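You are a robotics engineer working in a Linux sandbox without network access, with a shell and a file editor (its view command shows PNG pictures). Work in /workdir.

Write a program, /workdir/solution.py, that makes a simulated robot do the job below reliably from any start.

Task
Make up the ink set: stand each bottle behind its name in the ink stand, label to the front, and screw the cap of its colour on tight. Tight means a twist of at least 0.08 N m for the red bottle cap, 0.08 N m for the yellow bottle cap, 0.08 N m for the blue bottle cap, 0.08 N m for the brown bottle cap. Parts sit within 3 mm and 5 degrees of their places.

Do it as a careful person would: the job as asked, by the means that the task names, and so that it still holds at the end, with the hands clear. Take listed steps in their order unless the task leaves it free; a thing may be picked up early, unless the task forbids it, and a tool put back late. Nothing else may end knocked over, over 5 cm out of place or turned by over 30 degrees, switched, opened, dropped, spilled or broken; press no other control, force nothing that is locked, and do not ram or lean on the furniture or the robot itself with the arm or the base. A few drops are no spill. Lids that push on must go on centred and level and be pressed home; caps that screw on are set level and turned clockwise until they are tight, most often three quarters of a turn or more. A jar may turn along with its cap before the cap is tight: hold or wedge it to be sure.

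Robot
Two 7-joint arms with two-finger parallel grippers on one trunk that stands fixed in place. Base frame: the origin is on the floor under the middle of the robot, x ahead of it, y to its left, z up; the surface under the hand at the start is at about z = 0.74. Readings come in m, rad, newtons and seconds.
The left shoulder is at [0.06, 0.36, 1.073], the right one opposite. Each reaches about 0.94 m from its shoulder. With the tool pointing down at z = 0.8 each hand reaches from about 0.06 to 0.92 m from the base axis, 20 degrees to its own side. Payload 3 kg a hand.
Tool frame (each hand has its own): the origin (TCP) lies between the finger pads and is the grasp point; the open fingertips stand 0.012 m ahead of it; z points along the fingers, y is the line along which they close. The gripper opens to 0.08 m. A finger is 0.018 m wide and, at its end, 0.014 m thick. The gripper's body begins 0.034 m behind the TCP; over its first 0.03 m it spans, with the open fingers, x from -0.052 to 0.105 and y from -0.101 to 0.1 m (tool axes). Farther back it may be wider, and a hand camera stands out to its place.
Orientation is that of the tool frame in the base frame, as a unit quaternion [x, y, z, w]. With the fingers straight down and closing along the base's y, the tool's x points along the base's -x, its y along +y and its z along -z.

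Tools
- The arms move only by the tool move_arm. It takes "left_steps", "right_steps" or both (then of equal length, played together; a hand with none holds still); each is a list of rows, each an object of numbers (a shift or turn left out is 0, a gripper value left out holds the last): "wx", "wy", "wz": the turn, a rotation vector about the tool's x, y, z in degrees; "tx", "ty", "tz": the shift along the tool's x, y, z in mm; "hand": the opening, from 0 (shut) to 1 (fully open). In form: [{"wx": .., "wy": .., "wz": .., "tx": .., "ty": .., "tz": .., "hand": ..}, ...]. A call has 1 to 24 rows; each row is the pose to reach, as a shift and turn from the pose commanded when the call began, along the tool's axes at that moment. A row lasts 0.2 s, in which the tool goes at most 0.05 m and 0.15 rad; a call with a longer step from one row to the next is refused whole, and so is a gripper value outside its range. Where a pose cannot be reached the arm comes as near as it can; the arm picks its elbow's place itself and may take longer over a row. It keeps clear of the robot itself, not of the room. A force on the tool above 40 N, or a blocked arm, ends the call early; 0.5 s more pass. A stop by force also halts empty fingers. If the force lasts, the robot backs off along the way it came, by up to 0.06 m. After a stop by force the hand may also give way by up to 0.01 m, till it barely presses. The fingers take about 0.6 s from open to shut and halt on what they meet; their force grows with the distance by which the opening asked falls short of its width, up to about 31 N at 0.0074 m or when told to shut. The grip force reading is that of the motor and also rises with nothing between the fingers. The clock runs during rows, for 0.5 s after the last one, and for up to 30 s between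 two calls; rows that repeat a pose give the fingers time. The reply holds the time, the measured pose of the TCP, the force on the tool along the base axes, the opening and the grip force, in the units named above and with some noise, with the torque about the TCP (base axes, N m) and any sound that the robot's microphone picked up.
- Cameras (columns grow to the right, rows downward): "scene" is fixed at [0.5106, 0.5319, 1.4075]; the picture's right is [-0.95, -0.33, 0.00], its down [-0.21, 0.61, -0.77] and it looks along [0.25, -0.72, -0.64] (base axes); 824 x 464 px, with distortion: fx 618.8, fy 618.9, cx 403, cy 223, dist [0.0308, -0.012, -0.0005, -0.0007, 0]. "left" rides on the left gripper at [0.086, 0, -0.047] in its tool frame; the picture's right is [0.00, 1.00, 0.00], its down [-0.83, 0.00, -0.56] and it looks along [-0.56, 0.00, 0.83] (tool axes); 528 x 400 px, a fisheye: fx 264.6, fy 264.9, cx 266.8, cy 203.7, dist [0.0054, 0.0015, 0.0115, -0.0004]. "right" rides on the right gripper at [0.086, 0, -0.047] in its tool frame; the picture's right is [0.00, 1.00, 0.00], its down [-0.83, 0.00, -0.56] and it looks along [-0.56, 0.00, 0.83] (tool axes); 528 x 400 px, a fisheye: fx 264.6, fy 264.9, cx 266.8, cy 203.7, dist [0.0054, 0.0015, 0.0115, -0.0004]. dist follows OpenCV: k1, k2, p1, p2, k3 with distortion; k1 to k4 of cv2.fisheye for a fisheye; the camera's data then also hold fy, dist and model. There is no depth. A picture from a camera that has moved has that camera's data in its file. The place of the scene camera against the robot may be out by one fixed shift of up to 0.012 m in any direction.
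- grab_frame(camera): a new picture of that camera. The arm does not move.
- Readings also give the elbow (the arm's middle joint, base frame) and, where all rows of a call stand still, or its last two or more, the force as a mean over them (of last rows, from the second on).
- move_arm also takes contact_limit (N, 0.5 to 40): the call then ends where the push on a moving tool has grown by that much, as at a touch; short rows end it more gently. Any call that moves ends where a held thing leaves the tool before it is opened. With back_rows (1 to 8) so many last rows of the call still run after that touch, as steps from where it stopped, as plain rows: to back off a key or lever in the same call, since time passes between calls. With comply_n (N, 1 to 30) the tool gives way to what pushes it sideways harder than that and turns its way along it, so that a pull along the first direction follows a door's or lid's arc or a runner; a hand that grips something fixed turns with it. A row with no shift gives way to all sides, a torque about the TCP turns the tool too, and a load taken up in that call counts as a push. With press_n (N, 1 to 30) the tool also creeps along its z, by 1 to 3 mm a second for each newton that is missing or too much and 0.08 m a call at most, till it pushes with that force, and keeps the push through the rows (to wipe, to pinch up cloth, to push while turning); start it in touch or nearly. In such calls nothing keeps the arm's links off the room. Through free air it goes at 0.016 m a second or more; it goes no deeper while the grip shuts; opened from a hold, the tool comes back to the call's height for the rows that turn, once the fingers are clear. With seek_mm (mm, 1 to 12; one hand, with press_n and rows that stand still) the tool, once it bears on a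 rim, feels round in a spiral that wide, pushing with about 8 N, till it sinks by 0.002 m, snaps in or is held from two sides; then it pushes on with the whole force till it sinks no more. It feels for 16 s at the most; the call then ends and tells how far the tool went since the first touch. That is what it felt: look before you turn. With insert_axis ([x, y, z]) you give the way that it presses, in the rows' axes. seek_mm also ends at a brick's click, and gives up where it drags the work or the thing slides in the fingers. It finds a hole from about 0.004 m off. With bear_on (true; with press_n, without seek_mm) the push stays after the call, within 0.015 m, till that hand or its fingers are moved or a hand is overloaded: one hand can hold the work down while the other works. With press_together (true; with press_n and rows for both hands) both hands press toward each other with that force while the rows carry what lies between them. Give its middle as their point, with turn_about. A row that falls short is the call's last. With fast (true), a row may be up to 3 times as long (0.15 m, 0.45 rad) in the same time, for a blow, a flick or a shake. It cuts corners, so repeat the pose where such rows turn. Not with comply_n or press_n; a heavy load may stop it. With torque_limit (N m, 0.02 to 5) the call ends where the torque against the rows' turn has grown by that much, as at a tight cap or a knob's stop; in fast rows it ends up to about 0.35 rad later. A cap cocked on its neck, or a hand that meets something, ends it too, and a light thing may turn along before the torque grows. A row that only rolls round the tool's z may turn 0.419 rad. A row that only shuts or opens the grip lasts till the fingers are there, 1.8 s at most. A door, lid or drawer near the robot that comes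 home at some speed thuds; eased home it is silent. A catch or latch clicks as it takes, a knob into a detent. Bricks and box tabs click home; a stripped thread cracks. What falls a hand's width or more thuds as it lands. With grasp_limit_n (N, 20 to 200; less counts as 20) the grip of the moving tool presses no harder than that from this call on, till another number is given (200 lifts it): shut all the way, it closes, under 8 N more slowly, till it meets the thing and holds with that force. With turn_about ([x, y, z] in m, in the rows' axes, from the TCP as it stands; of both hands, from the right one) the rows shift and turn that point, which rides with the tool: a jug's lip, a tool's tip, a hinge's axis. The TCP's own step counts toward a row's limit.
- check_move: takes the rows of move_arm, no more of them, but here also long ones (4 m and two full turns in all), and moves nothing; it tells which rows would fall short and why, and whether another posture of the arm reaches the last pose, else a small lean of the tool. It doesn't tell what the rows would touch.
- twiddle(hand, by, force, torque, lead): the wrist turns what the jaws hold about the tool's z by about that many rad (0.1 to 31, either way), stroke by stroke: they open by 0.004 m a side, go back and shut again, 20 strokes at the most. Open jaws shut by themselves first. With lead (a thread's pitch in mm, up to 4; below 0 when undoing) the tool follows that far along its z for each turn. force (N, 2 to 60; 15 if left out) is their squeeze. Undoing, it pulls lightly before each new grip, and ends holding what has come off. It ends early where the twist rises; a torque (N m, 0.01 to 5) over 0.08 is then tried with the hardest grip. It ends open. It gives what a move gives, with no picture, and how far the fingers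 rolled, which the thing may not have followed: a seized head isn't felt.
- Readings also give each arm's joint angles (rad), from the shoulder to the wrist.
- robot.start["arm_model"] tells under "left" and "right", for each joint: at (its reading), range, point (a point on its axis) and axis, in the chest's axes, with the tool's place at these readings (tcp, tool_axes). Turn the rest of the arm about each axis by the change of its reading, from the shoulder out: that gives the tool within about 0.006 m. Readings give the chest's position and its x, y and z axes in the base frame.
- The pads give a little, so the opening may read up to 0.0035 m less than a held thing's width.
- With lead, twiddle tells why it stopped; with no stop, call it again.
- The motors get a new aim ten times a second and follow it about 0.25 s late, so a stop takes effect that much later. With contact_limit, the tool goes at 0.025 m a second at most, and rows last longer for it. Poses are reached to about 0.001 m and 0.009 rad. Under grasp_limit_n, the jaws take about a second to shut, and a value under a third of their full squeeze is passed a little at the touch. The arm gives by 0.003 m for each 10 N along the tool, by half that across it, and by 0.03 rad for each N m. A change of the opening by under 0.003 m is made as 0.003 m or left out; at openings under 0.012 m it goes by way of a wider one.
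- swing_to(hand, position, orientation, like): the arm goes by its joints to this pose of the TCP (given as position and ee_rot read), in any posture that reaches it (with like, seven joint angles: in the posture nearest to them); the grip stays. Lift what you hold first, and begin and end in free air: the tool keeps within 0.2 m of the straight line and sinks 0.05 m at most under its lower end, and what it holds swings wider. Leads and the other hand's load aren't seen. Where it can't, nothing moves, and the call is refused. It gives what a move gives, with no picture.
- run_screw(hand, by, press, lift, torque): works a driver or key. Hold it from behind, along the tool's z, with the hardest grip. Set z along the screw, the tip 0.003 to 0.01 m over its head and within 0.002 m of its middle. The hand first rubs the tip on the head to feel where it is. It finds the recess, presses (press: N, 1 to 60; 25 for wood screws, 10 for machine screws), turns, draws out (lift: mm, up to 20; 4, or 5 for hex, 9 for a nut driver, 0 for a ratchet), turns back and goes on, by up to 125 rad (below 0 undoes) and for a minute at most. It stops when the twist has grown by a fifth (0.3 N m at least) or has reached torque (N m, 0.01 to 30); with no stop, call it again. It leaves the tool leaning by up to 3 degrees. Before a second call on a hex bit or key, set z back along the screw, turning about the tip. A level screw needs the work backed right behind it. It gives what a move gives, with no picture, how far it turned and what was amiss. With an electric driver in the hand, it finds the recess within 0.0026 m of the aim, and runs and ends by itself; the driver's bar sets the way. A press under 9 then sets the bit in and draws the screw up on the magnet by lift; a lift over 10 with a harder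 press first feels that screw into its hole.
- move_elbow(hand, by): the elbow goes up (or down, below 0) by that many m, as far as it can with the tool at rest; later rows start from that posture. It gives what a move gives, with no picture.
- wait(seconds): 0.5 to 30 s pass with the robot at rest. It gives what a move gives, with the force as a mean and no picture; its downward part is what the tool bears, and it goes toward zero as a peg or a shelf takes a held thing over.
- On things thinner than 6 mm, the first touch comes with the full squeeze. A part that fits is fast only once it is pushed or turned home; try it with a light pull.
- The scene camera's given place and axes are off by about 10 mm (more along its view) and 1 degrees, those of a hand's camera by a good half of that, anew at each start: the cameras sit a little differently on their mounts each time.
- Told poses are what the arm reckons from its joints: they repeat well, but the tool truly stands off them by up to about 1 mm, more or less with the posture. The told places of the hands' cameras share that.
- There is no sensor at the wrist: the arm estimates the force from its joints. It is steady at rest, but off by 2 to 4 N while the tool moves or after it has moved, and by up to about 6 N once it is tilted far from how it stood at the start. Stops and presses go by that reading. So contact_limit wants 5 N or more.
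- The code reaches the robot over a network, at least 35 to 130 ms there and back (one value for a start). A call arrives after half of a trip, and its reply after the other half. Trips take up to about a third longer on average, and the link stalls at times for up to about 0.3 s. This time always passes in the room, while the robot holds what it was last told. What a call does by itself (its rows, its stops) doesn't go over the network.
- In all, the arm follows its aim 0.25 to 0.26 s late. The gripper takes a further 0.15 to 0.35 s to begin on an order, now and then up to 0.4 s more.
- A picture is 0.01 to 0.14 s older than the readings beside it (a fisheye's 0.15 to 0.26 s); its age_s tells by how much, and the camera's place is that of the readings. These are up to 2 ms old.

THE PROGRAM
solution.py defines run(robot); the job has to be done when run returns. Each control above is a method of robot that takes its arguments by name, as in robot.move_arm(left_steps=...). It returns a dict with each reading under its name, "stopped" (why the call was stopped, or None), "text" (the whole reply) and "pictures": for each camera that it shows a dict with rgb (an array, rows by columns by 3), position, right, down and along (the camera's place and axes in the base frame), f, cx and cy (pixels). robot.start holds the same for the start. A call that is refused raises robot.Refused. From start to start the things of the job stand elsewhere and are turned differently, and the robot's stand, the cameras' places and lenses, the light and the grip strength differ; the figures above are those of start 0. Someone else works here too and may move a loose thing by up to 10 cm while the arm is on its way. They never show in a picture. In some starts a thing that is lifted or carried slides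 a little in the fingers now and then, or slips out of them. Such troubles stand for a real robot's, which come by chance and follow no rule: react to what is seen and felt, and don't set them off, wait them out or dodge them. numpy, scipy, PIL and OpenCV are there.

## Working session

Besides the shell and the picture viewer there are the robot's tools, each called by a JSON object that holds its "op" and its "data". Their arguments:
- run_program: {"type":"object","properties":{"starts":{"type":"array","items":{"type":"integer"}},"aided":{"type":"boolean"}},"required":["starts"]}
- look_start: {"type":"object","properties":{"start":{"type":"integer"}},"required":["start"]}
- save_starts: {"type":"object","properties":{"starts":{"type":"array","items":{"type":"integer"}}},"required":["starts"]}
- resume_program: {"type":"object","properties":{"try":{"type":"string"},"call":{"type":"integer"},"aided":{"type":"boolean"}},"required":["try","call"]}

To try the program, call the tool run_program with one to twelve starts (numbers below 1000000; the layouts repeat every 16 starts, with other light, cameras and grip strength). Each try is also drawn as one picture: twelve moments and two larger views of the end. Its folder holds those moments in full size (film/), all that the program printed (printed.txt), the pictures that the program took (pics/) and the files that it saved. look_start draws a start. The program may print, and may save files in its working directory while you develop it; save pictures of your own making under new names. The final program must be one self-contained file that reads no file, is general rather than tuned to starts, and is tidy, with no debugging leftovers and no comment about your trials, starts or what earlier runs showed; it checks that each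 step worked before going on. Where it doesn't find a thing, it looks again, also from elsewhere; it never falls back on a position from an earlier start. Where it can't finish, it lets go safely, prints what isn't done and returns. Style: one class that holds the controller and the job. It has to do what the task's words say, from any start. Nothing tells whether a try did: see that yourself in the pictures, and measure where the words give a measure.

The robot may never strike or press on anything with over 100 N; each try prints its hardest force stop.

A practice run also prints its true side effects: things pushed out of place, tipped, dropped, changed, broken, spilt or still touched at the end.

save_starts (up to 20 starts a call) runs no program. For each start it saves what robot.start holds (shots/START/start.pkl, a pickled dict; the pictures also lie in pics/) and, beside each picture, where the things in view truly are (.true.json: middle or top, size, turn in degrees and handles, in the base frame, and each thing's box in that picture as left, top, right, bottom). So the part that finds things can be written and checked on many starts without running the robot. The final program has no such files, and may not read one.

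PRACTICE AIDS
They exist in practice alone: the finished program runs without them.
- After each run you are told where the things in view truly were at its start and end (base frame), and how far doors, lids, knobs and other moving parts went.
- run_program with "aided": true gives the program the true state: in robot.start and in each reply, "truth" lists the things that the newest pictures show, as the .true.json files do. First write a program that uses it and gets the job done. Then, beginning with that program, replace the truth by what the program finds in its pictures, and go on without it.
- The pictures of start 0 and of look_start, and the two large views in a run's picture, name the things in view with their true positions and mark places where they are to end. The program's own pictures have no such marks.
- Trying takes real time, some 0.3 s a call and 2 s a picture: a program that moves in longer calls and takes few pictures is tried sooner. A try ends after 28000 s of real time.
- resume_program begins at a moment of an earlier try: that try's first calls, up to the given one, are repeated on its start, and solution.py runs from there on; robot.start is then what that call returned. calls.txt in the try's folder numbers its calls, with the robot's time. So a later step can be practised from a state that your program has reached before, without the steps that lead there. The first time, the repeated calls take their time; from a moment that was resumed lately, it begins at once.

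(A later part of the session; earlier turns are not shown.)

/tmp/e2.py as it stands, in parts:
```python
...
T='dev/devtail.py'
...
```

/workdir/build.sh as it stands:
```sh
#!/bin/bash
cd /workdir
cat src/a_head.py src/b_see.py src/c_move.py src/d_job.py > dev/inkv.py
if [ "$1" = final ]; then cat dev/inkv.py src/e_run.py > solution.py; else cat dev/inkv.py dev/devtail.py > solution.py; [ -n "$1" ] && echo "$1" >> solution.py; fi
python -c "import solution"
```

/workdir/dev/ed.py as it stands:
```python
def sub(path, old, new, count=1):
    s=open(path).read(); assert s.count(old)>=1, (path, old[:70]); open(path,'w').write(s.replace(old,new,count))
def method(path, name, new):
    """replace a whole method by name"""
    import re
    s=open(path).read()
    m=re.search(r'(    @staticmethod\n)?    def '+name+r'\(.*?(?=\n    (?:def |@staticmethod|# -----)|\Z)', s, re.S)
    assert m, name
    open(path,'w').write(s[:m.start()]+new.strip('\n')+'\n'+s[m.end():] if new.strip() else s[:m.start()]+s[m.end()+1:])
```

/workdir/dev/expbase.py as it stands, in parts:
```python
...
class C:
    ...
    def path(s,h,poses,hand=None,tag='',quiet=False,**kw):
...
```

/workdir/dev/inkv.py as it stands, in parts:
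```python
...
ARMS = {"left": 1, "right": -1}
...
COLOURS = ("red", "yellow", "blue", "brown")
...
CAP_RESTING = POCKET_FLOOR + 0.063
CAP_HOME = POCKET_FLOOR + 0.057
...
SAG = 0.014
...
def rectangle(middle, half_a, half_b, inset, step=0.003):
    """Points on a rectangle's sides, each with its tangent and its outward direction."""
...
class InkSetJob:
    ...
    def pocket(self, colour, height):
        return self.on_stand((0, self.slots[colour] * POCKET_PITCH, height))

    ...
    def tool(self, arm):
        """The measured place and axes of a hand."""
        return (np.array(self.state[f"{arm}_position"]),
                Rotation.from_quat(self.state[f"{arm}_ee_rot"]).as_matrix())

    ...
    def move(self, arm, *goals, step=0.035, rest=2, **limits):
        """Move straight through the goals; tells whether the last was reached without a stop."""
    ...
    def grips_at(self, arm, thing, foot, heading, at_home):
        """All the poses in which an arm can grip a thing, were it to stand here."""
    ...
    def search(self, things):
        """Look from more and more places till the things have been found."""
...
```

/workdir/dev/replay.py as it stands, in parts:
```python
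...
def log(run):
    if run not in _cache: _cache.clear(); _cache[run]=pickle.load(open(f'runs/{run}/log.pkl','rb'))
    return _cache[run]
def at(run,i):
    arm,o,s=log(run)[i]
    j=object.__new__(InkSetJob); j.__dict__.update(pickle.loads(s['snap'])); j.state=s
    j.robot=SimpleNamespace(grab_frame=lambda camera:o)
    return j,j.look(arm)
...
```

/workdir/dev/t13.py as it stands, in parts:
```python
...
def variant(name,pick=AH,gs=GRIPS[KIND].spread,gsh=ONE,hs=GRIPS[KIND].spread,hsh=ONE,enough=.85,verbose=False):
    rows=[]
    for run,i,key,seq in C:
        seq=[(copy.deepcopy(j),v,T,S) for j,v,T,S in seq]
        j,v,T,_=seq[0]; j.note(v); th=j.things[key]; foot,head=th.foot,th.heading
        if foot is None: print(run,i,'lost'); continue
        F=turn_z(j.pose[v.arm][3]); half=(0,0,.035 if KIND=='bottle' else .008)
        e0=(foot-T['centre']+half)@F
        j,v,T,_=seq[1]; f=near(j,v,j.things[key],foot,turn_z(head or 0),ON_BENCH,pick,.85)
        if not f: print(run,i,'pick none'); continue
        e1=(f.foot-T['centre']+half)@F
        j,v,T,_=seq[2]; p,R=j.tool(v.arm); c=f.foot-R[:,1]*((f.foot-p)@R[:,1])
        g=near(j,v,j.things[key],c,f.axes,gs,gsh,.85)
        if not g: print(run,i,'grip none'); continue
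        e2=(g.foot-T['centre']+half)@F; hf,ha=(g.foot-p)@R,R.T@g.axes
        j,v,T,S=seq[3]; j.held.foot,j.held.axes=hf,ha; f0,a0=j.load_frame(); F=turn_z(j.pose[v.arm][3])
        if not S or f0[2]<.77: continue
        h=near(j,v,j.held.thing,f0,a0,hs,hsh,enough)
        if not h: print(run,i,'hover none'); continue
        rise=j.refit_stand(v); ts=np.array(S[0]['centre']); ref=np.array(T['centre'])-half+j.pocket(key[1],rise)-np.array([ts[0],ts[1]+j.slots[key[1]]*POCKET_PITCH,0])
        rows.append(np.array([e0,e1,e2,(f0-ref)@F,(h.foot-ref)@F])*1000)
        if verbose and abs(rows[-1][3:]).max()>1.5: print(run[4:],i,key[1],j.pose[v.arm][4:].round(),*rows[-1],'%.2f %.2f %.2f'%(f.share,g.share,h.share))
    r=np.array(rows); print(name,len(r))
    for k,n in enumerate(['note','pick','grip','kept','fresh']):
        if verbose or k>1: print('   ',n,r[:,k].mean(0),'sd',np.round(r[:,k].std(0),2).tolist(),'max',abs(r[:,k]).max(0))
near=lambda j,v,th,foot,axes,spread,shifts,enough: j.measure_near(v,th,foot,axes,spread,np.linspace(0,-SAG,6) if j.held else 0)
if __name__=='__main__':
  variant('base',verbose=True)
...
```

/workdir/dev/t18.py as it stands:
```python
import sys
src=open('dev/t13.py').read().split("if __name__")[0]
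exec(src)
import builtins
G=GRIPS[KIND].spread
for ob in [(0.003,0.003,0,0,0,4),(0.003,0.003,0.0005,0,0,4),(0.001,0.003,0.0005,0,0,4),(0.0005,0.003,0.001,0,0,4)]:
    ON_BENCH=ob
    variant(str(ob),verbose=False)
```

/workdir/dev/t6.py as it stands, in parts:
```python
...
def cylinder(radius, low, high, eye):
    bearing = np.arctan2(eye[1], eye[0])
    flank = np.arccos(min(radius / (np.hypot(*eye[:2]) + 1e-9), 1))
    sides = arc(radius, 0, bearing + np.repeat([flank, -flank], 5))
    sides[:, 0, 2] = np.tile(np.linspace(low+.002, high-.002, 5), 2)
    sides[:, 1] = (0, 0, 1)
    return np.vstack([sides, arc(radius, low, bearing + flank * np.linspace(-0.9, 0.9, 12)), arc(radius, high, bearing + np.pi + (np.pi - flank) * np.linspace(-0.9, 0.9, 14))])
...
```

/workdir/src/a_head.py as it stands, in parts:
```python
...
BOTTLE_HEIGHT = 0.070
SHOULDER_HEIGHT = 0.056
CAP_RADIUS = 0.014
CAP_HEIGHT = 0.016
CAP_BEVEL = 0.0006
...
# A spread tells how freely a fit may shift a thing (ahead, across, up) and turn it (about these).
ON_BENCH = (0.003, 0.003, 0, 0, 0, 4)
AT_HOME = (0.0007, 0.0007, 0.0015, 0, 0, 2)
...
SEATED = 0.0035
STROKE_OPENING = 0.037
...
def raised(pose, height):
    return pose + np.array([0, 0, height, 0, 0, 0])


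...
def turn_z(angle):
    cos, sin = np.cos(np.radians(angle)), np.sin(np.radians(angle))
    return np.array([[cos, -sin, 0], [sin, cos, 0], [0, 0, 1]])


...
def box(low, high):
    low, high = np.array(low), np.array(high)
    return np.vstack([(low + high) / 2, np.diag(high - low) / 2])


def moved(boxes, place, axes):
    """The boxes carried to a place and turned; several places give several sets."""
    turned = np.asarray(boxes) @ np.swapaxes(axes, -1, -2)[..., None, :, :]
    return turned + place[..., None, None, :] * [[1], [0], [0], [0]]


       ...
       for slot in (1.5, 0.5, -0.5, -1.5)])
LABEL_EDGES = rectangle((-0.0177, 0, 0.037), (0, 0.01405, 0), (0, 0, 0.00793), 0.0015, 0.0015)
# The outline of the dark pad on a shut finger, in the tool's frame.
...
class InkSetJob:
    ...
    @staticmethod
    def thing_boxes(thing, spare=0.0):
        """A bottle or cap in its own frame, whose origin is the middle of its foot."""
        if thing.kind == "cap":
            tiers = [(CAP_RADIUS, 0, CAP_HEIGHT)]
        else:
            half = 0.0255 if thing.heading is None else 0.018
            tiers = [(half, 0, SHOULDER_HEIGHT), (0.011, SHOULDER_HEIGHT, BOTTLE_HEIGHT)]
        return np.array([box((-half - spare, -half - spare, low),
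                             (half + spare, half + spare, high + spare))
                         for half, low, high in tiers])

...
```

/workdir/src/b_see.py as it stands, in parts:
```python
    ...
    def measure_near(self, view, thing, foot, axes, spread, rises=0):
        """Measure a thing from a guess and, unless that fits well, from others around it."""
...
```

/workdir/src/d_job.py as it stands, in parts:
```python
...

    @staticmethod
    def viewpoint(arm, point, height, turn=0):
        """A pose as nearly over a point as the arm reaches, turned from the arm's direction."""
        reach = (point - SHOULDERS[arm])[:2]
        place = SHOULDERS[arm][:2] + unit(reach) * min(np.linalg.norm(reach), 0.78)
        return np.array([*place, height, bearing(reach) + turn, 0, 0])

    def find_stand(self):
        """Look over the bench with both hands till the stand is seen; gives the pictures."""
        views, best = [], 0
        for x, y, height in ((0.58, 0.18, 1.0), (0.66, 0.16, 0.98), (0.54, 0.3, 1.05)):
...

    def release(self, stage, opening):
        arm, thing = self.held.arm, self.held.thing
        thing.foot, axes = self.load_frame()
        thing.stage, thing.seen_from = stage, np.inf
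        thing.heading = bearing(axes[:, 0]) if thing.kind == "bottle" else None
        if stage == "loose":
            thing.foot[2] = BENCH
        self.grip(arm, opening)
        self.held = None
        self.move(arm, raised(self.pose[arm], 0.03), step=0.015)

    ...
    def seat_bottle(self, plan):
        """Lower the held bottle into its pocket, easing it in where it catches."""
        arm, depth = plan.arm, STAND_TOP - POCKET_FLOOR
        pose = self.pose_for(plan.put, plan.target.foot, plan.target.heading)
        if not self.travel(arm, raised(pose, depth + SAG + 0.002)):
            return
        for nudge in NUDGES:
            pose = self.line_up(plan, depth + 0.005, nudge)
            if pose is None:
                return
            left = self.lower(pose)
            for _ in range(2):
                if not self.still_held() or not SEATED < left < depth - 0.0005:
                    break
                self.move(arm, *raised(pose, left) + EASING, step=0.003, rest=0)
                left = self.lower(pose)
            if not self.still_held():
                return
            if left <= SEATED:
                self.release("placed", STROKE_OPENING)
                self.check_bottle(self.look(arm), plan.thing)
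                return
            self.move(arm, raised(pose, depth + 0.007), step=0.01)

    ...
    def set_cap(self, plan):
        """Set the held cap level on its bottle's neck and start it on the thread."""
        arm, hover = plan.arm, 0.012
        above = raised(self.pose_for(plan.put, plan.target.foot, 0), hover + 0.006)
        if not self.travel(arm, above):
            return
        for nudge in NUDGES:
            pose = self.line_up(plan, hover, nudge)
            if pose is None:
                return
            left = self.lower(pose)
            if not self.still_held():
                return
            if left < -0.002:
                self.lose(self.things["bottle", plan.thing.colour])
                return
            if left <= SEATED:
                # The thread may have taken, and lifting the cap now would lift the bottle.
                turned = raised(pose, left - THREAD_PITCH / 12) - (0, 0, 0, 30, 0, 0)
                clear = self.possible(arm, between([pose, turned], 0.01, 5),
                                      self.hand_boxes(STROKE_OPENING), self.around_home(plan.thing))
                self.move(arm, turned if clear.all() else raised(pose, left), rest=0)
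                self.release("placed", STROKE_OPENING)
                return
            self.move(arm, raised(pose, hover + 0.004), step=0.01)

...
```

```bash
cd /workdir && ls runs/018_start108; awk '$0 ~ /68[4-9]\.|69[0-2]\./' runs/018_start108/calls.txt | cut -c1-260 | head -20; grep -n "LOWER.*= \|RELEASE loose" -h runs/01[678]*/trace.txt | grep -B1 "RELEASE loose" | grep LOWER | awk '{print $0}' | cut -c1-100 | head -70
```

```text
calls.txt
film
film.png
log.pkl
pics
printed.txt
solution.py
trace.txt
441 685.2 s move_arm
442 685.3 s grab_frame
443 686.5 s move_arm
444 689.3 s move_arm
445 690.3 s move_arm
446 691.8 s move_arm
55: 188.9  LOWER [752.9 -69.7 809.1  -3.1  -0.    0. ] = 0.0008 
77: 245.0  LOWER [730.    9.5 808.5 -20.1   0.2   0. ] = -0.0003 
91: 307.1  LOWER [729.9 109.9 809.4  -0.1   0.1   0. ] = -0.0007 
72: 202.4  LOWER [679.9 229.5 808.3   9.9   0.1   0. ] = 0.0119 
68: 228.1  LOWER [679.7 289.7 808.8  -0.7   0.2   0. ] = -0.0003 
147: 618.6  LOWER [679.3   9.5 754.   29.8   0.1   0. ] = -0.0001 
133: 658.2  LOWER [729.4 -10.4 754.3  19.6   0.1   0. ] = -0.0001 
58: 185.9  LOWER [632.  159.1 808.5  20.4  -0.1   0. ] = -0.0001 
78: 244.4  LOWER [700.5   1.3 808.7  -1.3  -0.2   0. ] = -0.0001 
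38: 126.3  LOWER [779.1  49.8 809.   -5.3   0.2   0. ] = 0.0002 
59: 175.1  LOWER [778.   90.4 809.6 -30.1  -0.7   0. ] = -0.0006 
79: 219.6  LOWER [778.   50.1 808.3   0.1   0.1   0. ] = -0.0000 
230: 534.4  LOWER [ 701.9  -61.7  756.9   20.    43.  -180. ] = 0.0007 
284: 967.5  LOWER [759.2  -9.1 755.2  29.7   7.7   0. ] = -0.0002 
143: 268.3  LOWER [681.2 179.  808.4  -0.3   0.3   0. ] = 0.0009 
73: 177.7  LOWER [629.9 219.1 808.5 -29.4   0.2   0. ] = -0.0002 
91: 199.4  LOWER [681.1  -9.6 807.9   0.4   0.    0. ] = 0.0003 
57: 190.8  LOWER [731.8  -9.5 808.5  -0.3   0.1   0. ] = 0.0004 
85: 257.7  LOWER [731.1  10.  808.3 -19.4   0.1   0. ] = 0.0000 
71: 224.3  LOWER [751.1  70.7 808.8   0.5  -0.1   0. ] = -0.0003 
74: 196.3  LOWER [681.7 270.4 807.6  -0.4   0.2   0. ] = 0.0009 
161: 657.8  LOWER [678.9  -8.8 753.5  29.8   0.1   0. ] = 0.0005 
149: 687.1  LOWER [679.1 -89.2 753.8  19.8   0.    0. ] = 0.0004 
144: 772.6  LOWER [730.3  -9.2 753.7  19.8   0.1   0. ] = 0.0001 
94: 237.4  LOWER [651.1 180.  809.4  19.8  -0.3   0. ] = -0.0005 
48: 140.0  LOWER [722.8  11.3 806.6   0.5  -0.2   0. ] = 0.0015 
70: 191.9  LOWER [781.6  91.7 807.7 -29.8   0.    0. ] = 0.0003 
94: 244.4  LOWER [783.   51.9 807.6   0.7   0.    0. ] = 0.0010 
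156: 676.9  LOWER [761.5  -7.7 754.2  29.9   8.1   0. ] = 0.0006 
39: 124.1  LOWER [760.1  50.  807.8   0.9  -0.1   0. ] = 0.0009 
69: 189.3  LOWER [759.8 109.8 808.1 -29.2  -0.1   0. ] = 0.0001 
94: 241.2  LOWER [780.9  49.9 808.7   2.9  -0.3   0. ] = 0.0006 
154: 651.1  LOWER [760.6  -9.  754.4  29.9   7.8   0. ] = 0.0005 
40: 125.6  LOWER [782.3  30.3 806.7   0.3   0.3   0. ] = 0.0016 
62: 174.8  LOWER [781.   90.7 807.9 -29.3   0.    0. ] = 0.0005 
87: 224.4  LOWER [780.5  50.1 808.    0.5  -0.2   0. ] = 0.0007 
149: 689.3  LOWER [760.3  -9.3 755.1  29.9   8.2   0. ] = 0.0000 
37: 123.0  LOWER [781.1  31.4 807.7  -0.4   0.1   0. ] = 0.0008 
58: 172.2  LOWER [760.   91.  808.2 -29.5  -0.2   0. ] = 0.0000 
86: 226.2  LOWER [780.8  51.1 809.2   3.5   0.5   0. ] = 0.0006 
146: 642.8  LOWER [758.9  -8.5 755.2  29.4   8.    0. ] = -0.0000 
72: 197.6  LOWER [680.7 250.3 808.1   9.8  -0.2   0. ] = 0.0007 
72: 206.8  LOWER [701.7  -0.3 807.1   0.3  -0.1   0. ] = 0.0008 
39: 120.0  LOWER [801.6  11.6 810.7  29.7  20.9   0. ] = 0.0004 
61: 169.0  LOWER [740.7 111.8 808.4 -29.5  -0.1   0. ] = 0.0002 
84: 218.4  LOWER [781.5  52.2 807.3   0.1  -0.1   0. ] = 0.0009 
144: 640.9  LOWER [761.   -7.1 755.   30.    7.9   0. ] = 0.0000 
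146: 250.7  LOWER [629.1 219.2 809.2 -29.8  -0.1   0. ] = -0.0003 
67: 184.9  LOWER [680.8  11.  808.8   0.9  -0.    0. ] = -0.0002 
```

```bash
cd /workdir && cat > dev/t19.py <<'EOF'
import sys; sys.path.insert(0,'dev')
from replay import *
import inkv
for run,k in (('018_start124',69),('018_start108',-1),('018_start76',-1),('017_start92',-1)):
    j,v=at(run,k if k>0 else len(log(run))-1); j.held=None
    print(run,'stand',j.stand,'leaflet',j.leaflet[0]*1000)
    print([ (x['name'],x['centre'],x['yaw']) for e in log(run)[:2] for x in e[1]['truth'] if 'leaflet' in x['name']])
    for c in COLOURS:
        cap=j.things['cap',c]; cap.stage='placed'; cap.foot=j.pocket(c,CAP_RESTING)
    for c in COLOURS:
        cap=j.things['cap',c]
        foot = j.pocket(cap.colour, CAP_HOME + 0.0025)
        for arm in ARMS:
            P=j.grips_at(arm,cap,foot,0,True)
            d={}
            for p in P: d.setdefault((int(p[4]),int(p[5])),[]).append(int(p[3]))
            print(' ',c,arm,{k:v for k,v in d.items()})
EOF
python dev/t19.py
```

```text
018_start124 stand [ 0.88  0.03  0.77 -0.65] leaflet [[1058.24   80.08  874.98]
 [  15.4    -0.59   -7.18]
 [   8.77  229.83    0.  ]
 [  65.46   -2.5   140.48]]
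[]
  red left {(39, 0): [-70, -60, -50, -40, -10], (44, 0): [-70, -60, -50, -40, -10], (33, 0): [-60, -50, -40, -10], (27, 0): [-50, -40, -30, -10], (21, 0): [-30, -20, -10, 0], (21, 180): [-30, -20, -10, 0], (27, 180): [-30, -10], (33, 180): [-10], (39, 180): [-10], (44, 180): [-10]}
  red right {}
  yellow left {(33, 0): [-50]}
  yellow right {}
  blue left {}
  blue right {}
  brown left {}
  brown right {(33, 0): [10, 40, 50], (33, -180): [10], (39, 0): [10, 40, 50, 60], (39, -180): [10], (44, 0): [10, 40, 50, 60], (44, -180): [10]}
018_start108 stand [0.88 0.03 0.77 0.12] leaflet [[1055.55   78.62  874.98]
 [  15.4    -0.51   -7.18]
 [   7.64  229.87   -0.  ]
 [  65.47   -2.18  140.48]]
[]
  red left {(39, 0): [-70, -60, -50, -40, -10], (44, 0): [-70, -60, -50, -40, -10], (33, 0): [-60, -50, -40, -10], (27, 0): [-50, -40, -30, -10], (21, 0): [-40, -30, -20, -10, 0], (21, 180): [-30, -20, -10, 0], (27, 180): [-30, -10], (33, 180): [-10], (39, 180): [-10], (44, 180): [-10]}
  red right {}
  yellow left {(33, 0): [-50]}
  yellow right {}
  blue left {}
  blue right {}
  brown left {}
  brown right {(33, 0): [10, 40, 50], (33, -180): [10], (39, 0): [10, 40, 50], (39, -180): [10], (44, 0): [10, 40, 50, 60], (44, -180): [10]}
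018_start76 stand [ 0.88  0.03  0.77 -0.33] leaflet [[1052.95   76.73  874.98]
 [  15.4    -0.5    -7.18]
 [   7.49  229.88   -0.  ]
 [  65.47   -2.13  140.48]]
[]
  red left {(39, 0): [-70, -60, -50, -40, -10], (44, 0): [-70, -60, -50, -40, -10], (33, 0): [-60, -50, -40, -10], (27, 0): [-50, -40, -30, -10], (21, 0): [-40, -30, -20, -10, 0], (21, 180): [-30, -20, -10, 0], (27, 180): [-30, -10], (33, 180): [-10], (39, 180): [-10], (44, 180): [-10]}
  red right {}
  yellow left {(33, 0): [-50]}
  yellow right {}
  blue left {}
  blue right {}
  brown left {}
  brown right {(33, 0): [10, 40], (33, -180): [10], (39, 0): [10, 40, 50], (39, -180): [10], (44, 0): [10, 40, 50, 60], (44, -180): [10]}
017_start92 stand [ 0.88  0.03  0.77 -0.66] leaflet [[1052.1    85.47  874.98]
 [  15.4    -0.48   -7.18]
 [   7.17  229.89    0.  ]
 [  65.47   -2.04  140.48]]
[]
  red left {(39, 0): [-70, -60, -50, -40, -10], (44, 0): [-70, -60, -50, -40, -10], (33, 0): [-60, -50, -40, -10], (27, 0): [-50, -40, -30, -10], (21, 0): [-40, -30, -20, -10, 0], (21, 180): [-30, -20, -10, 0], (27, 180): [-30, -10], (33, 180): [-10], (39, 180): [-10], (44, 180): [-10]}
  red right {}
  yellow left {(33, 0): [-50]}
  yellow right {}
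  blue left {}
  blue right {}
  brown left {}
  brown right {(27, 0): [10, 30], (27, -180): [10, 30], (33, 0): [10, 40, 50], (33, -180): [10], (39, 0): [10, 40, 50, 60], (39, -180): [10], (44, 0): [10, 40, 50, 60], (44, -180): [10]}
```

```bash
cd /workdir && for r in 77 79; do echo == $r; grep -E "PLAN |TRUE|SLID|DROPPED|LOWER|CHECK_BOTTLE" runs/018_start$r/trace.txt | sed -e 's/PLAN (.*) = /PLAN /' | cut -c1-170; done; grep -h "PLAN_STROKES" runs/018_start{76,108}/trace.txt | cut -c1-150
```

```text
== 77
  78.5  PLAN plan(yellow bottle left home [549.1  34.4 808.5 -32.1   0.    0. ] -> [729.7 106.3 816.5   0.1   0.    0. ]) cpu 0.1
  96.8  TRUE OFFSET yellow bottle left [730.5 106.7 815.2   0.5   0.    0. ] [2. 1.] -90.0 0 z 0.807
  99.0  LOWER [730.5 106.7 815.2   0.5   0.    0. ] = 0.0207 
 101.7  TRUE OFFSET yellow bottle left [730.9 106.6 814.6   0.4   0.    0. ] [1. 0.] -90.0 0 z 0.807
 104.0  LOWER [730.9 106.6 814.6   0.4   0.    0. ] = 0.0197 
 106.6  TRUE OFFSET yellow bottle left [732.2 106.4 814.7   0.5   0.1   0. ] [3. 0.] -90.0 0 z 0.807
 108.1  LOWER [732.2 106.4 814.7   0.5   0.1   0. ] = 0.0216 
 110.6  TRUE OFFSET yellow bottle left [729.7 106.6 814.8   0.3   0.    0. ] [0. 1.] -90.0 0 z 0.806
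 115.2  LOWER [729.7 106.6 814.8   0.3   0.    0. ] = 0.0015 
 118.3  CHECK_BOTTLE view20 yellow bottle = None 
 118.3  PLAN plan(blue bottle left home [631.2 198.2 809.6 -12.2   8.    0. ] -> [730.7  54.3 817.6  20.1   8.    0. ]) cpu 0.1
 130.1  DROPPED blue bottle [631.6 183.6 853.1 -10.    8.    0. ] 0.0
 132.6  PLAN plan(brown bottle left home [731.5 272.6 808.5 -18.3   0.    0. ] -> [730.8   2.3 816.5   0.1   0.    0. ]) cpu 0.1
 150.7  TRUE OFFSET brown bottle left [731.5   2.3 814.9  -0.8   0.1   0. ] [ 1. -0.] -90.0 1 z 0.807
 152.9  LOWER [731.5   2.3 814.9  -0.8   0.1   0. ] = 0.0196 
 155.3  TRUE OFFSET brown bottle left [731.5   2.  815.   -0.8   0.1   0. ] [ 1. -0.] -90.0 0 z 0.807
 157.5  LOWER [731.5   2.  815.   -0.8   0.1   0. ] = 0.0197 
 161.2  TRUE OFFSET brown bottle left [732.5   2.2 815.   -1.1   0.1   0. ] [ 2. -0.] -90.0 0 z 0.807
 163.2  LOWER [732.5   2.2 815.   -1.1   0.1   0. ] = 0.0204 
 165.7  TRUE OFFSET brown bottle left [730.1   2.1 815.1  -1.    0.1   0. ] [-1. -0.] -90.0 0 z 0.807
 169.9  LOWER [730.1   2.1 815.1  -1.    0.1   0. ] = 0.0051 
 173.3  LOWER [730.1   2.1 815.1  -1.    0.1   0. ] = 0.0050 
 176.6  LOWER [730.1   2.1 815.1  -1.    0.1   0. ] = 0.0049 
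 178.1  TRUE SLIDE brown bottle view32 [ 0.6 -0.5 -3.4] tilt 0
 178.1  SLID view32 [-0.7 -0.3 -3.1] [-0.  0.  0.]
 179.4  TRUE OFFSET brown bottle left [731.1   3.4 817.9  -1.1   0.1   0. ] [1. 2.] -90.0 0 z 0.805
 181.4  LOWER [731.1   3.4 817.9  -1.1   0.1   0. ] = 0.0211 
 182.6  TRUE SLIDE brown bottle view33 [ 0.1 -0.9 -4.1] tilt 0
 183.9  TRUE OFFSET brown bottle left [731.3   0.8 818.2  -0.9   0.1   0. ] [ 1. -1.] -90.0 0 z 0.807
 186.0  LOWER [731.3   0.8 818.2  -0.9   0.1   0. ] = 0.0202 
 187.2  TRUE SLIDE brown bottle view34 [ 0.3 -0.7 -4. ] tilt 0
 188.5  TRUE OFFSET brown bottle left [734.3   1.8 817.9  -0.7   0.1   0. ] [ 4. -0.] -90.0 0 z 0.806
 190.4  LOWER [734.3   1.8 817.9  -0.7   0.1   0. ] = 0.0221 
 191.6  TRUE SLIDE brown bottle view35 [ 0.2 -0.  -3.6] tilt 1
 195.2  TRUE OFFSET brown bottle left [729.1   1.8 818.3  -0.6   0.1   0. ] [ 0. -0.] -89.0 1 z 0.807
 199.8  LOWER [729.1   1.8 818.3  -0.6   0.1   0. ] = 0.0016 
 202.6  CHECK_BOTTLE view36 brown bottle = None 
 202.6  PLAN plan(blue bottle left home [625.3 195.  810.4 -62.3  15.    0. ] -> [729.4  53.7 818.4 -29.9  15.    0. ]) cpu 0.1
 218.2  TRUE SLIDE blue bottle view40 [ 0.8 -0.9 -9.2] tilt 1
 218.2  SLID view40 [-0.3  0.4 -8.8] [ 0.  -0.   1.2]
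 219.7  TRUE OFFSET blue bottle left [729.6  53.4 825.1 -31.6  15.1   0. ] [ 1. -1.] -89.0 1 z 0.806
 224.2  LOWER [729.6  53.4 825.1 -31.6  15.1   0. ] = 0.0024 
 226.9  CHECK_BOTTLE view41 blue bottle = None 
 226.9  PLAN plan(red bottle left spot [604.5 344.6 808.5  97.2   0.    0. ] -> [629.1 219.3 808.5 -29.9   0.    0. ]) cpu 0.2
 250.7  LOWER [629.1 219.2 809.2 -29.8  -0.1   0. ] = -0.0003 
 253.4  PLAN plan(red bottle left home [628.7 218.8 809.6 -29.9   8.    0. ] -> [729.2 157.4 817.6 -29.9   8.    0. ]) cpu 0.0
 269.0  TRUE OFFSET red bottle left [729.  157.8 817.4 -30.1   7.8   0. ] [0. 0.] -90.0 0 z 0.808
 271.4  LOWER [729.  157.8 817.4 -30.1   7.8   0. ] = 0.0178 
 276.9  LOWER [729.  157.8 817.4 -30.1   7.8   0. ] = 0.0004 
 279.6  CHECK_BOTTLE view50 red bottle = None 
 279.6  PLAN plan(yellow cap left home [627.1  54.6 754.  -20.    0.    0. ] -> [729.4 105.7 825.  -19.8   0.    0. ]) cpu 0.2
 298.3  TRUE OFFSET yellow cap left [729.6 105.5 824.8 -19.8   0.3   0. ] [ 0. -1.] 141.0 0 z 0.831
 301.4  LOWER [729.6 105.5 824.8 -19.8   0.3   0. ] = 0.0006 
 458.2  PLAN plan(blue cap right home [659.1 -36.8 754.   20.    0.    0. ] -> [729.3  54.3 825.   29.8   0.    0. ]) cpu 0.2
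 483.7  TRUE OFFSET blue cap right [729.3  54.3 824.5  29.8  -0.    0. ] [-1. -0.] -109.0 0 z 0.831
 486.8  LOWER [729.3  54.3 824.5  29.8  -0.    0. ] = 0.0006 
 576.7  PLAN plan(brown cap right home [561.4 -92.9 754.   30.    0.    0. ] -> [729.6   1.7 825.   29.7   0.    0. ]) cpu 0.1
 596.7  TRUE OFFSET brown cap right [729.7   1.7 824.3  29.7   0.    0. ] [ 0. -1.] -116.0 0 z 0.83
 599.9  LOWER [729.7   1.7 824.3  29.7   0.    0. ] = 0.0011 
 702.2  PLAN plan(red cap left home [ 628.9 -176.3  754.   -40.     0.     0. ] -> [730.2 157.4 825.  -20.3   0.    0. ]) cpu 0.1
 729.4  TRUE SLIDE red cap view72 [ 0.6  0.5 -1.9] tilt 0
 729.4  SLID view72 [-0.2 -0.2 -1.7] [0. 0. 0.]
 733.0  TRUE OFFSET red cap left [729.8 158.3 826.8 -20.3  -0.    0. ] [2. 0.] -29.0 0 z 0.831
 735.6  LOWER [729.8 158.3 826.8 -20.3  -0.    0. ] = 0.0007 
== 79
  81.7  PLAN plan(yellow bottle left home [667.9  -6.3 808.5 -27.3   0.    0. ] -> [780.2  55.7 816.5  -0.    0.    0. ]) cpu 0.1
  96.6  TRUE OFFSET yellow bottle left [782.   56.1 815.5   0.4   0.1   0. ] [1. 0.] -90.0 0 z 0.807
  98.6  LOWER [782.   56.1 815.5   0.4   0.1   0. ] = 0.0197 
 100.9  TRUE OFFSET yellow bottle left [782.7  56.1 815.5   0.1   0.1   0. ] [1. 0.] -90.0 0 z 0.807
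 103.2  LOWER [782.7  56.1 815.5   0.1   0.1   0. ] = 0.0196 
 107.8  TRUE OFFSET yellow bottle left [783.7  55.9 815.2   0.2   0.1   0. ] [1. 0.] -90.0 0 z 0.806
 109.6  LOWER [783.7  55.9 815.2   0.2   0.1   0. ] = 0.0213 
 112.0  TRUE OFFSET yellow bottle left [781.6  56.2 815.1   0.1   0.1   0. ] [-1.  0.] -90.0 0 z 0.807
 114.1  LOWER [781.6  56.2 815.1   0.1   0.1   0. ] = 0.0188 
 119.1  LOWER [781.6  56.2 815.1   0.1   0.1   0. ] = 0.0017 
 121.8  CHECK_BOTTLE view21 yellow bottle = None 
 121.8  PLAN plan(blue bottle left home [692.7 124.8 809.6  19.7   8.    0. ] -> [780.7   4.3 817.6  20.    8.    0. ]) cpu 0.1
 137.5  TRUE OFFSET blue bottle left [781.2   4.  817.   19.5   8.    0. ] [1. 0.] -90.0 0 z 0.807
 140.0  LOWER [781.2   4.  817.   19.5   8.    0. ] = 0.0190 
 145.2  LOWER [781.2   4.  817.   19.5   8.    0. ] = 0.0012 
 148.6  CHECK_BOTTLE view26 blue bottle = None 
 148.6  PLAN plan(brown bottle left home [757.4 214.6 810.4 -25.6  15.    0. ] -> [780.6 -48.  818.4 -30.   15.    0. ]) cpu 0.1
 169.1  TRUE OFFSET brown bottle left [781.4 -48.1 817.5 -29.6  15.    0. ] [ 1. -1.] -89.0 0 z 0.807
 171.0  LOWER [781.4 -48.1 817.5 -29.6  15.    0. ] = 0.0193 
 176.6  LOWER [781.4 -48.1 817.5 -29.6  15.    0. ] = 0.0008 
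 179.3  CHECK_BOTTLE view31 brown bottle = None 
 179.3  PLAN plan(red bottle left home [702.6 282.8 809.6 -19.    8.    0. ] -> [780.7 107.9 817.6 -30.    8.    0. ]) cpu 0.0
 196.2  TRUE OFFSET red bottle left [780.6 107.5 817.4 -29.5   8.3   0. ] [0. 0.] -90.0 1 z 0.807
 198.3  LOWER [780.6 107.5 817.4 -29.5   8.3   0. ] = 0.0178 
 203.8  LOWER [780.6 107.5 817.4 -29.5   8.3   0. ] = 0.0006 
 206.4  CHECK_BOTTLE view36 red bottle = None 
 206.4  PLAN plan(yellow cap left home [603.3 -14.1 754.  -30.    0.    0. ] -> [780.5  55.7 825.  -20.    0.    0. ]) cpu 0.2
 223.7  TRUE OFFSET yellow cap left [781.1  55.4 825.3 -20.    0.    0. ] [ 0. -1.] 163.0 1 z 0.831
 226.9  LOWER [781.1  55.4 825.3 -20.    0.    0. ] = 0.0008 
 315.0  PLAN plan(red cap left home [597.7 -81.1 754.  -40.    0.    0. ] -> [780.3 107.6 825.  -20.3   0.    0. ]) cpu 0.2
 335.4  TRUE OFFSET red cap left [780.1 107.9 825.2 -20.3  -0.    0. ] [-1.  0.] -68.0 0 z 0.832
 338.2  LOWER [780.1 107.9 825.2 -20.3  -0.    0. ] = 0.0002 
 426.8  PLAN plan(blue cap right home [714.6 -90.3 755.1  10.    8.    0. ] -> [779.8   4.2 826.1  29.7   8.    0. ]) cpu 0.1
 448.6  TRUE OFFSET blue cap right [779.7   5.  825.6  29.7   7.9   0. ] [0. 0.] -30.0 0 z 0.831
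 451.4  LOWER [779.7   5.  825.6  29.7   7.9   0. ] = 0.0004 
 561.5  PLAN plan(brown cap right home [ 736.3 -173.7  754.    20.     0.     0. ] -> [779.7 -47.6 825.   19.7   0.    0. ]) cpu 0.0
 584.5  TRUE OFFSET brown cap right [779.6 -47.4 824.3  19.7   0.    0. ] [0. 0.] -126.0 0 z 0.83
 587.6  LOWER [779.6 -47.4 824.3  19.7   0.    0. ] = 0.0003 
 285.2   PLAN_STROKES blue cap = (left,[880.1   5.  824.4   0.   44.    0. ],[880.1   5.  824.  -50.   44.    0. ]) 
 478.5   PLAN_STROKES red cap = (left,[880.7 111.2 824.3  20.   27.    0. ],[880.7 111.2 823.7 -50.   27.    0. ]) 
 671.4   PLAN_STROKES brown cap = (right,[879.8 -46.8 824.5  60.   39.    0. ],[879.8 -46.8 823.9 -10.   39.    0. ]) 
 834.5   PLAN_STROKES yellow cap = (left,[880.8  58.1 824.5  20.   39.    0. ],[880.8  58.1 824.2 -10.   39.    0. ]) 
 292.2   PLAN_STROKES blue cap = (left,[880.2   3.3 824.4   0.   44.    0. ],[880.2   3.3 824.  -50.   44.    0. ]) 
 529.5   PLAN_STROKES red cap = (left,[880.3 109.  824.3  20.   27.    0. ],[880.3 109.  823.7 -50.   27.    0. ]) 
 722.4   PLAN_STROKES brown cap = (right,[879.3 -48.2 824.5  50.   33.    0. ],[879.3 -48.2 824.  -10.   33.    0. ]) 
 891.1   PLAN_STROKES yellow cap = (left,[880.5  56.8 824.5  10.   33.    0. ],[880.5  56.8 824.  -50.   33.    0. ]) 
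```

```bash
cd /workdir && (timeout 570 python dev/t18.py '01[78]*' bottle > /tmp/b.txt &  timeout 570 python dev/t18.py '018*' cap > /tmp/c.txt; wait); cat /tmp/b.txt /tmp/c.txt
```

```text
(0.003, 0.003, 0, 0, 0, 4) 96
    grip [-0.1  0.   0.4] sd [0.68, 0.73, 0.32] max [1.5 1.9 1.3]
    kept [-0.3 -0.1  0.8] sd [0.66, 0.59, 1.76] max [ 2.2  1.5 13.6]
    fresh [-0.3 -0.1  0.5] sd [0.7, 0.56, 0.52] max [1.9 1.5 1.8]
(0.003, 0.003, 0.0005, 0, 0, 4) 96
    grip [-0.1  0.   0.4] sd [0.67, 0.73, 0.33] max [1.5 1.9 1.4]
    kept [-0.3 -0.1  0.9] sd [0.66, 0.59, 1.76] max [ 2.1  1.5 13.7]
    fresh [-0.3 -0.1  0.5] sd [0.71, 0.56, 0.53] max [1.9 1.5 1.8]
(0.001, 0.003, 0.0005, 0, 0, 4) 96
    grip [-0.1  0.   0.4] sd [0.67, 0.73, 0.32] max [1.5 1.9 1.4]
    kept [-0.3 -0.1  0.9] sd [0.66, 0.59, 1.76] max [ 2.1  1.5 13.7]
    fresh [-0.3 -0.1  0.5] sd [0.71, 0.56, 0.53] max [1.9 1.5 1.8]
(0.0005, 0.003, 0.001, 0, 0, 4) 96
    grip [-0.1  0.   0.4] sd [0.68, 0.73, 0.33] max [1.6 1.9 1.5]
    kept [-0.3 -0.1  0.9] sd [0.67, 0.59, 1.77] max [ 2.   1.5 13.8]
    fresh [-0.3 -0.1  0.5] sd [0.72, 0.56, 0.53] max [2.  1.5 1.9]
(0.003, 0.003, 0, 0, 0, 4) 48
    grip [ 0. -0. -0.] sd [0.56, 0.68, 0.28] max [1.3 1.8 0.9]
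    kept [-0.   0.1  0.3] sd [0.65, 0.63, 0.8] max [1.4 2.3 3. ]
    fresh [-0.   0.   0.1] sd [0.65, 0.65, 0.42] max [1.5 2.6 1. ]
(0.003, 0.003, 0.0005, 0, 0, 4) 48
    grip [ 0.1 -0.  -0. ] sd [0.57, 0.68, 0.3] max [1.4 1.8 0.9]
    kept [-0.   0.1  0.3] sd [0.69, 0.63, 0.81] max [1.8 2.3 2.9]
    fresh [0.  0.  0.1] sd [0.68, 0.65, 0.43] max [1.8 2.6 1.1]
(0.001, 0.003, 0.0005, 0, 0, 4) 48
    grip [ 0.1 -0.  -0. ] sd [0.58, 0.68, 0.3] max [1.4 1.9 0.9]
    kept [-0.   0.1  0.3] sd [0.67, 0.63, 0.8] max [1.4 2.3 2.9]
    fresh [-0.   0.   0.1] sd [0.66, 0.65, 0.42] max [1.6 2.6 1.1]
(0.0005, 0.003, 0.001, 0, 0, 4) 48
    grip [ 0. -0. -0.] sd [0.6, 0.68, 0.31] max [1.5 1.8 0.9]
    kept [-0.   0.1  0.3] sd [0.65, 0.63, 0.8] max [1.3 2.3 2.9]
    fresh [-0.   0.   0.1] sd [0.64, 0.65, 0.43] max [1.4 2.6 1.1]
```

```bash
cd /workdir && cat > dev/t20.py <<'EOF'
import re,glob,sys,numpy as np
np.set_printoptions(precision=2,suppress=True)
rows={'bottle':[],'cap':[]}
for f in sorted(glob.glob('runs/'+sys.argv[1]+'/trace.txt')):
    L=open(f).read().split('\n'); n=0; cur=None
    for i,l in enumerate(L):
        if ' PLAN (' in l: n=0
        m=re.search(r'TRUE OFFSET (\w+) (\w+) (\w+) \[(.*?)\] \[(.*?)\] (\S+) (\S+) z (\S+)',l)
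        if m:
            pose=np.array(m[4].split(),float); off=np.array(m[5].split(),float)
            lo=[float(x.split('=')[-1]) for x in L[i+1:i+5] if 'LOWER' in x][:1]
            a=np.radians(pose[3]); F=np.array([[np.cos(a),-np.sin(a)],[np.sin(a),np.cos(a)]])
            rows[m[2]].append((n,m[3]=='left',pose[4],*off,*(off@F),(lo or [np.nan])[0]*1000)); n+=1
for k,r in rows.items():
    r=np.array(r); f=r[r[:,0]==0]
    print(k,len(f),'tries hist',np.bincount(r[:,0].astype(int)))
    for name,s in (('lean0',f[:,2]<4),('lean8-15',(f[:,2]>=4)&(f[:,2]<18)),('lean>20',f[:,2]>=18)):
        print('  ',name,s.sum(),'base',f[s,3:5].mean(0),f[s,3:5].std(0),'hand',f[s,5:7].mean(0),f[s,5:7].std(0),'ok',(f[s,7]<(19.4 if k=='bottle' else 3.5)).mean())
    if k=='bottle':
        for x in range(-3,5):
            s=(r[:,3]==x)&(abs(r[:,4])<=1)
            if s.any(): print('   x',x,s.sum(),'in',(r[s,7]<10).sum(),'chamfer',((r[s,7]>=10)&(r[s,7]<19.4)).sum())
        for y in range(-3,4):
            s=(r[:,4]==y)&(abs(r[:,3])<=0)
            if s.any(): print('   y',y,s.sum(),'in',(r[s,7]<10).sum(),'chamfer',((r[s,7]>=10)&(r[s,7]<19.4)).sum())
EOF
python dev/t20.py '01[78]*'; python dev/t20.py '018*'
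```

```text
bottle 96 tries hist [96 13  8  8  2  2  2  2]
   lean0 16 base [1.06 0.25] [0.43 0.56] hand [1.07 0.26] [0.43 0.55] ok 0.625
   lean8-15 56 base [ 0.48 -0.05] [0.71 0.55] hand [ 0.46 -0.03] [0.7  0.57] ok 0.9642857142857143
   lean>20 24 base [0.04 0.42] [0.54 0.7 ] hand [-0.16  0.35] [0.57 0.69] ok 1.0
   x -1 9 in 6 chamfer 3
   x 0 49 in 25 chamfer 23
   x 1 54 in 14 chamfer 29
   x 2 10 in 1 chamfer 2
   x 3 4 in 0 chamfer 0
   x 4 2 in 0 chamfer 0
   y -1 9 in 3 chamfer 6
   y 0 29 in 17 chamfer 11
   y 1 11 in 5 chamfer 6
   y 2 1 in 1 chamfer 0
cap 95 tries hist [95  1  1  1  1  1]
   lean0 45 base [-0.33 -0.11] [0.73 0.6 ] hand [-0.32 -0.03] [0.69 0.66] ok 1.0
   lean8-15 28 base [-0.11 -0.14] [0.77 0.69] hand [-0.1  -0.05] [0.73 0.75] ok 1.0
   lean>20 22 base [ 0.32 -0.09] [1.1 0.6] hand [0.3  0.13] [1.04 0.71] ok 0.9545454545454546
bottle 48 tries hist [48  4  3  3  1  1  1  1]
   lean0 8 base [1.25 0.5 ] [0.43 0.5 ] hand [1.25 0.52] [0.43 0.47] ok 0.5
   lean8-15 28 base [0.39 0.04] [0.62 0.57] hand [0.44 0.06] [0.67 0.46] ok 1.0
   lean>20 12 base [0.   0.33] [0.41 0.85] hand [-0.21  0.25] [0.48 0.81] ok 1.0
   x -1 4 in 3 chamfer 1
   x 0 27 in 13 chamfer 14
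   x 1 23 in 6 chamfer 10
   x 2 4 in 0 chamfer 1
   x 3 1 in 0 chamfer 0
   x 4 1 in 0 chamfer 0
   y -1 4 in 2 chamfer 2
   y 0 16 in 8 chamfer 8
   y 1 7 in 3 chamfer 4
   y 2 1 in 1 chamfer 0
cap 48 tries hist [48]
   lean0 24 base [-0.42 -0.12] [0.76 0.67] hand [-0.4   0.03] [0.73 0.72] ok 1.0
   lean8-15 12 base [ 0.17 -0.25] [0.55 0.6 ] hand [ 0.1  -0.31] [0.5  0.63] ok 1.0
   lean>20 12 base [ 0.5  -0.08] [0.5  0.76] hand [0.48 0.03] [0.5  0.78] ok 1.0
```

```bash
cd /workdir && cat > dev/t21.py <<'EOF'
import sys
src=open('dev/t13.py').read().split("if __name__")[0]
src=src.replace("rows.append(np.array([e0,e1,e2,(f0-ref)@F,(h.foot-ref)@F])*1000)","rows.append(np.array([e0,e1,e2,(f0-ref)@F,(h.foot-ref)@F,(h.foot-T['centre']+half)@F,[j.pose[v.arm][4]/1000,rise,0]])*1000)")
src=src[:src.index("    for k,n in enumerate(['note'")]+"""    np.set_printoptions(precision=2)
    for nm,s in (('0',r[:,-1,0]<4),('8-15',(r[:,-1,0]>=4)&(r[:,-1,0]<18)),('>20',r[:,-1,0]>=18)):
        print('   ',nm,s.sum(),'grip',r[s,2].mean(0),'fresh',r[s,4].mean(0),'sd',r[s,4].std(0),'abs',r[s,5].mean(0),'rise %.2f'%r[s,6,1].mean())
near=lambda j,v,th,foot,axes,spread,shifts,enough: j.measure_near(v,th,foot,axes,spread,np.linspace(0,-SAG,6) if j.held else 0)
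"""
exec(src)
for x,z,w,h in eval(sys.argv[3]):
    inkv.LABEL_EDGES=rectangle((x,0,z),(0,w,0),(0,0,h),0.0015,0.0015)
    variant(str((x,z,w,h)))
EOF
(timeout 570 python dev/t21.py '01[678]*' bottle "[(-.0177,.037,.01405,.00793),(-.0177,.037,.0142,.008)]" > /tmp/b.txt & timeout 570 python dev/t21.py '01[678]*' bottle "[(-.0177,.037,.01405,.0081),(-.0177,.0375,.01415,.00793)]" > /tmp/c.txt; wait); cat /tmp/b.txt /tmp/c.txt
```

```text
(-0.0177, 0.037, 0.01405, 0.0081) 140
    0 24 grip [-0.41 -0.01  0.51] fresh [-0.85 -0.01  0.76] sd [0.45 0.5  0.4 ] abs [-0.39  0.18  0.47] rise -0.29
    8-15 85 grip [ 0.06 -0.14  0.08] fresh [-0.02  0.    0.17] sd [0.68 0.63 0.48] abs [ 0.14 -0.13 -0.1 ] rise -0.28
    >20 31 grip [0.91 0.16 0.1 ] fresh [ 0.95 -0.27 -0.27] sd [0.82 0.72 0.48] abs [ 1.28  0.15 -0.26] rise 0.01
(-0.0177, 0.0375, 0.01415, 0.00793) 140
    0 24 grip [-0.06 -0.03 -0.32] fresh [-0.33 -0.03 -0.28] sd [0.47 0.48 0.43] abs [ 0.13  0.17 -0.56] rise -0.29
    8-15 85 grip [-0.01 -0.14 -0.37] fresh [-0.07  0.01 -0.29] sd [0.61 0.55 0.49] abs [ 0.09 -0.13 -0.57] rise -0.28
    >20 31 grip [ 0.53  0.2  -0.2 ] fresh [ 0.42 -0.22 -0.53] sd [0.47 0.58 0.39] abs [ 0.75  0.21 -0.51] rise 0.02
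```

```bash
cd /workdir && cat /tmp/b.txt; (timeout 570 python dev/t21.py '01[678]*' bottle "[(-.0177,.037,.01405,.00793),(-.0180,.0372,.01415,.00793)]" > /tmp/b.txt 2>&1 ; timeout 300 python dev/t21.py '01[678]*' bottle "[(-.0177,.0373,.01412,.00785)]" > /tmp/c.txt 2>&1; wait); cat /tmp/b.txt /tmp/c.txt; free -m
```

```text
(-0.0177, 0.037, 0.01405, 0.00793) 140
    0 24 grip [-0.35 -0.03  0.5 ] fresh [-0.78 -0.03  0.73] sd [0.46 0.49 0.43] abs [-0.32  0.17  0.45] rise -0.28
    8-15 85 grip [-0.14 -0.14  0.25] fresh [-0.38  0.01  0.47] sd [0.6  0.56 0.47] abs [-0.22 -0.13  0.19] rise -0.28
    >20 31 grip [0.52 0.17 0.33] fresh [ 0.25 -0.25  0.07] sd [0.54 0.62 0.38] abs [0.58 0.18 0.08] rise 0.01
(-0.018, 0.0372, 0.01415, 0.00793) 140
    0 24 grip [ 0.3  -0.03 -0.09] fresh [-0.02 -0.02  0.  ] sd [0.47 0.48 0.43] abs [ 0.44  0.17 -0.28] rise -0.28
    8-15 85 grip [ 0.4  -0.12 -0.17] fresh [ 0.26  0.03 -0.03] sd [0.61 0.53 0.48] abs [ 0.42 -0.11 -0.31] rise -0.28
    >20 31 grip [0.98 0.22 0.03] fresh [ 0.77 -0.18 -0.25] sd [0.47 0.54 0.38] abs [ 1.1   0.24 -0.24] rise 0.01
(-0.0177, 0.0373, 0.01412, 0.00785) 140
    0 24 grip [-0.08 -0.03 -0.08] fresh [-0.41 -0.03  0.02] sd [0.47 0.48 0.42] abs [ 0.05  0.17 -0.26] rise -0.29
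    8-15 85 grip [-0.08 -0.13 -0.1 ] fresh [-0.25  0.02  0.06] sd [0.61 0.54 0.5 ] abs [-0.09 -0.12 -0.22] rise -0.28
    >20 31 grip [0.36 0.21 0.08] fresh [ 0.01 -0.19 -0.14] sd [0.51 0.54 0.42] abs [ 0.34  0.23 -0.13] rise 0.01
               total        used        free      shared  buff/cache   available
Mem:            3984         321        3645          13         242        3663
Swap:              0           0           0
```

```bash
cd /workdir && cat > /tmp/e2.py <<'EOF'
import sys; sys.path.insert(0,'dev')
from ed import *
sub('src/a_head.py','rectangle((-0.0177, 0, 0.037), (0, 0.01405, 0), (0, 0, 0.00793), 0.0015, 0.0015)','rectangle((-0.018, 0, 0.0373), (0, 0.01412, 0), (0, 0, 0.00785), 0.0015, 0.0015)')
sub('src/a_head.py','ON_BENCH = (0.003, 0.003, 0, 0, 0, 4)','ON_BENCH = (0.001, 0.003, 0.0005, 0, 0, 4)')
sub('src/a_head.py','''def moved(boxes''','''def drum(radius, low, high):
    """Four boxes that together make an eight-sided prism round an upright cylinder."""
    side = radius * np.tan(np.pi / 8)
    slab = box((-radius, -side, low), (radius, side, high))
    return np.array([slab @ turn_z(angle) for angle in (0, 45, 90, 135)])


def moved(boxes''')
method('src/a_head.py','thing_boxes','''
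    @staticmethod
    def thing_boxes(thing, spare=0.0):
        """A bottle or cap in its own frame, whose origin is the middle of its foot."""
        if thing.kind == "cap":
            return drum(CAP_RADIUS + spare, 0, CAP_HEIGHT + spare)
        half = spare + (0.0255 if thing.heading is None else 0.018)
        return np.array([box((-half, -half, 0), (half, half, SHOULDER_HEIGHT + spare)),
                         *drum(NECK_RADIUS + spare, SHOULDER_HEIGHT, BOTTLE_HEIGHT + spare)])
''')
sub('src/a_head.py','CAP_RADIUS = 0.014\n','NECK_RADIUS = 0.011\nCAP_RADIUS = 0.014\n')
sub('src/d_job.py','''    def release(self, stage, opening):
        arm, thing = self.held.arm, self.held.thing
        thing.foot''','''    def release(self, stage, opening):
        """Take the push off the load, so that the fingers don't spring down, and let it go."""
        arm, thing = self.held.arm, self.held.thing
        self.move(arm, raised(self.pose[arm], self.tool(arm)[0][2] - self.pose[arm][2]), rest=0)
        thing.foot''')
sub('src/d_job.py','''                self.move(arm, turned if clear.all() else raised(pose, left), rest=0)
''','''                if clear.all():
                    self.move(arm, turned, rest=0)
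''')
sub('src/d_job.py','SEATED < left < depth - 0.0005:','SEATED < left < depth - 0.001:')
sub('src/d_job.py','''            if left <= SEATED:
                self.release("placed", STROKE_OPENING)
                self.check_bottle''','''            if left < depth - 0.007:
                self.release("placed", STROKE_OPENING)
                self.check_bottle''')
EOF
python /tmp/e2.py && ./build.sh && time python dev/t19.py | head -22
```

```text
018_start124 stand [ 0.88  0.03  0.77 -0.65] leaflet [[1058.24   80.08  874.98]
 [  15.4    -0.59   -7.18]
 [   8.77  229.83    0.  ]
 [  65.46   -2.5   140.48]]
[]
  red left {(39, 0): [-70, -60, -50, -40, -10, 0], (44, 0): [-70, -60, -50, -40, -10, 0], (33, 0): [-60, -50, -40, -10, 0], (27, 0): [-50, -40, -30, -10, 0], (21, 0): [-30, -20, -10, 0], (21, 180): [-30, -20, -10, 0], (27, 180): [-30, -10, 0], (33, 180): [-10, 0], (39, 180): [-10, 0], (44, 180): [-10, 0]}
  red right {}
  yellow left {(33, 0): [-50, -40, 0], (39, 0): [-40, 0], (33, 180): [0], (39, 180): [0], (44, 0): [0], (44, 180): [0]}
  yellow right {}
  blue left {(44, 0): [0], (44, 180): [0]}
  blue right {}
  brown left {}
  brown right {(33, 0): [0, 10, 40, 50], (33, -180): [0, 10], (39, 0): [0, 10, 40, 50, 60], (39, -180): [0, 10], (44, 0): [0, 10, 40, 50, 60], (44, -180): [0, 10]}
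018_start108 stand [0.88 0.03 0.77 0.12] leaflet [[1055.55   78.62  874.98]
 [  15.4    -0.51   -7.18]
 [   7.64  229.87   -0.  ]
 [  65.47   -2.18  140.48]]
[]
  red left {(39, 0): [-70, -60, -50, -40, -10, 0], (44, 0): [-70, -60, -50, -40, -10, 0], (33, 0): [-60, -50, -40, -10, 0], (27, 0): [-50, -40, -30, -10, 0], (21, 0): [-40, -30, -20, -10, 0], (21, 180): [-30, -20, -10, 0], (27, 180): [-30, -10, 0], (33, 180): [-10, 0], (39, 180): [-10, 0], (44, 180): [-10, 0]}
  red right {}
  yellow left {(33, 0): [-50, -40, 0], (39, 0): [-40, 0], (33, 180): [0], (39, 180): [0], (44, 0): [0], (44, 180): [0]}
  yellow right {}
real	0m0.721s
user	0m0.740s
sys	0m0.168s
```

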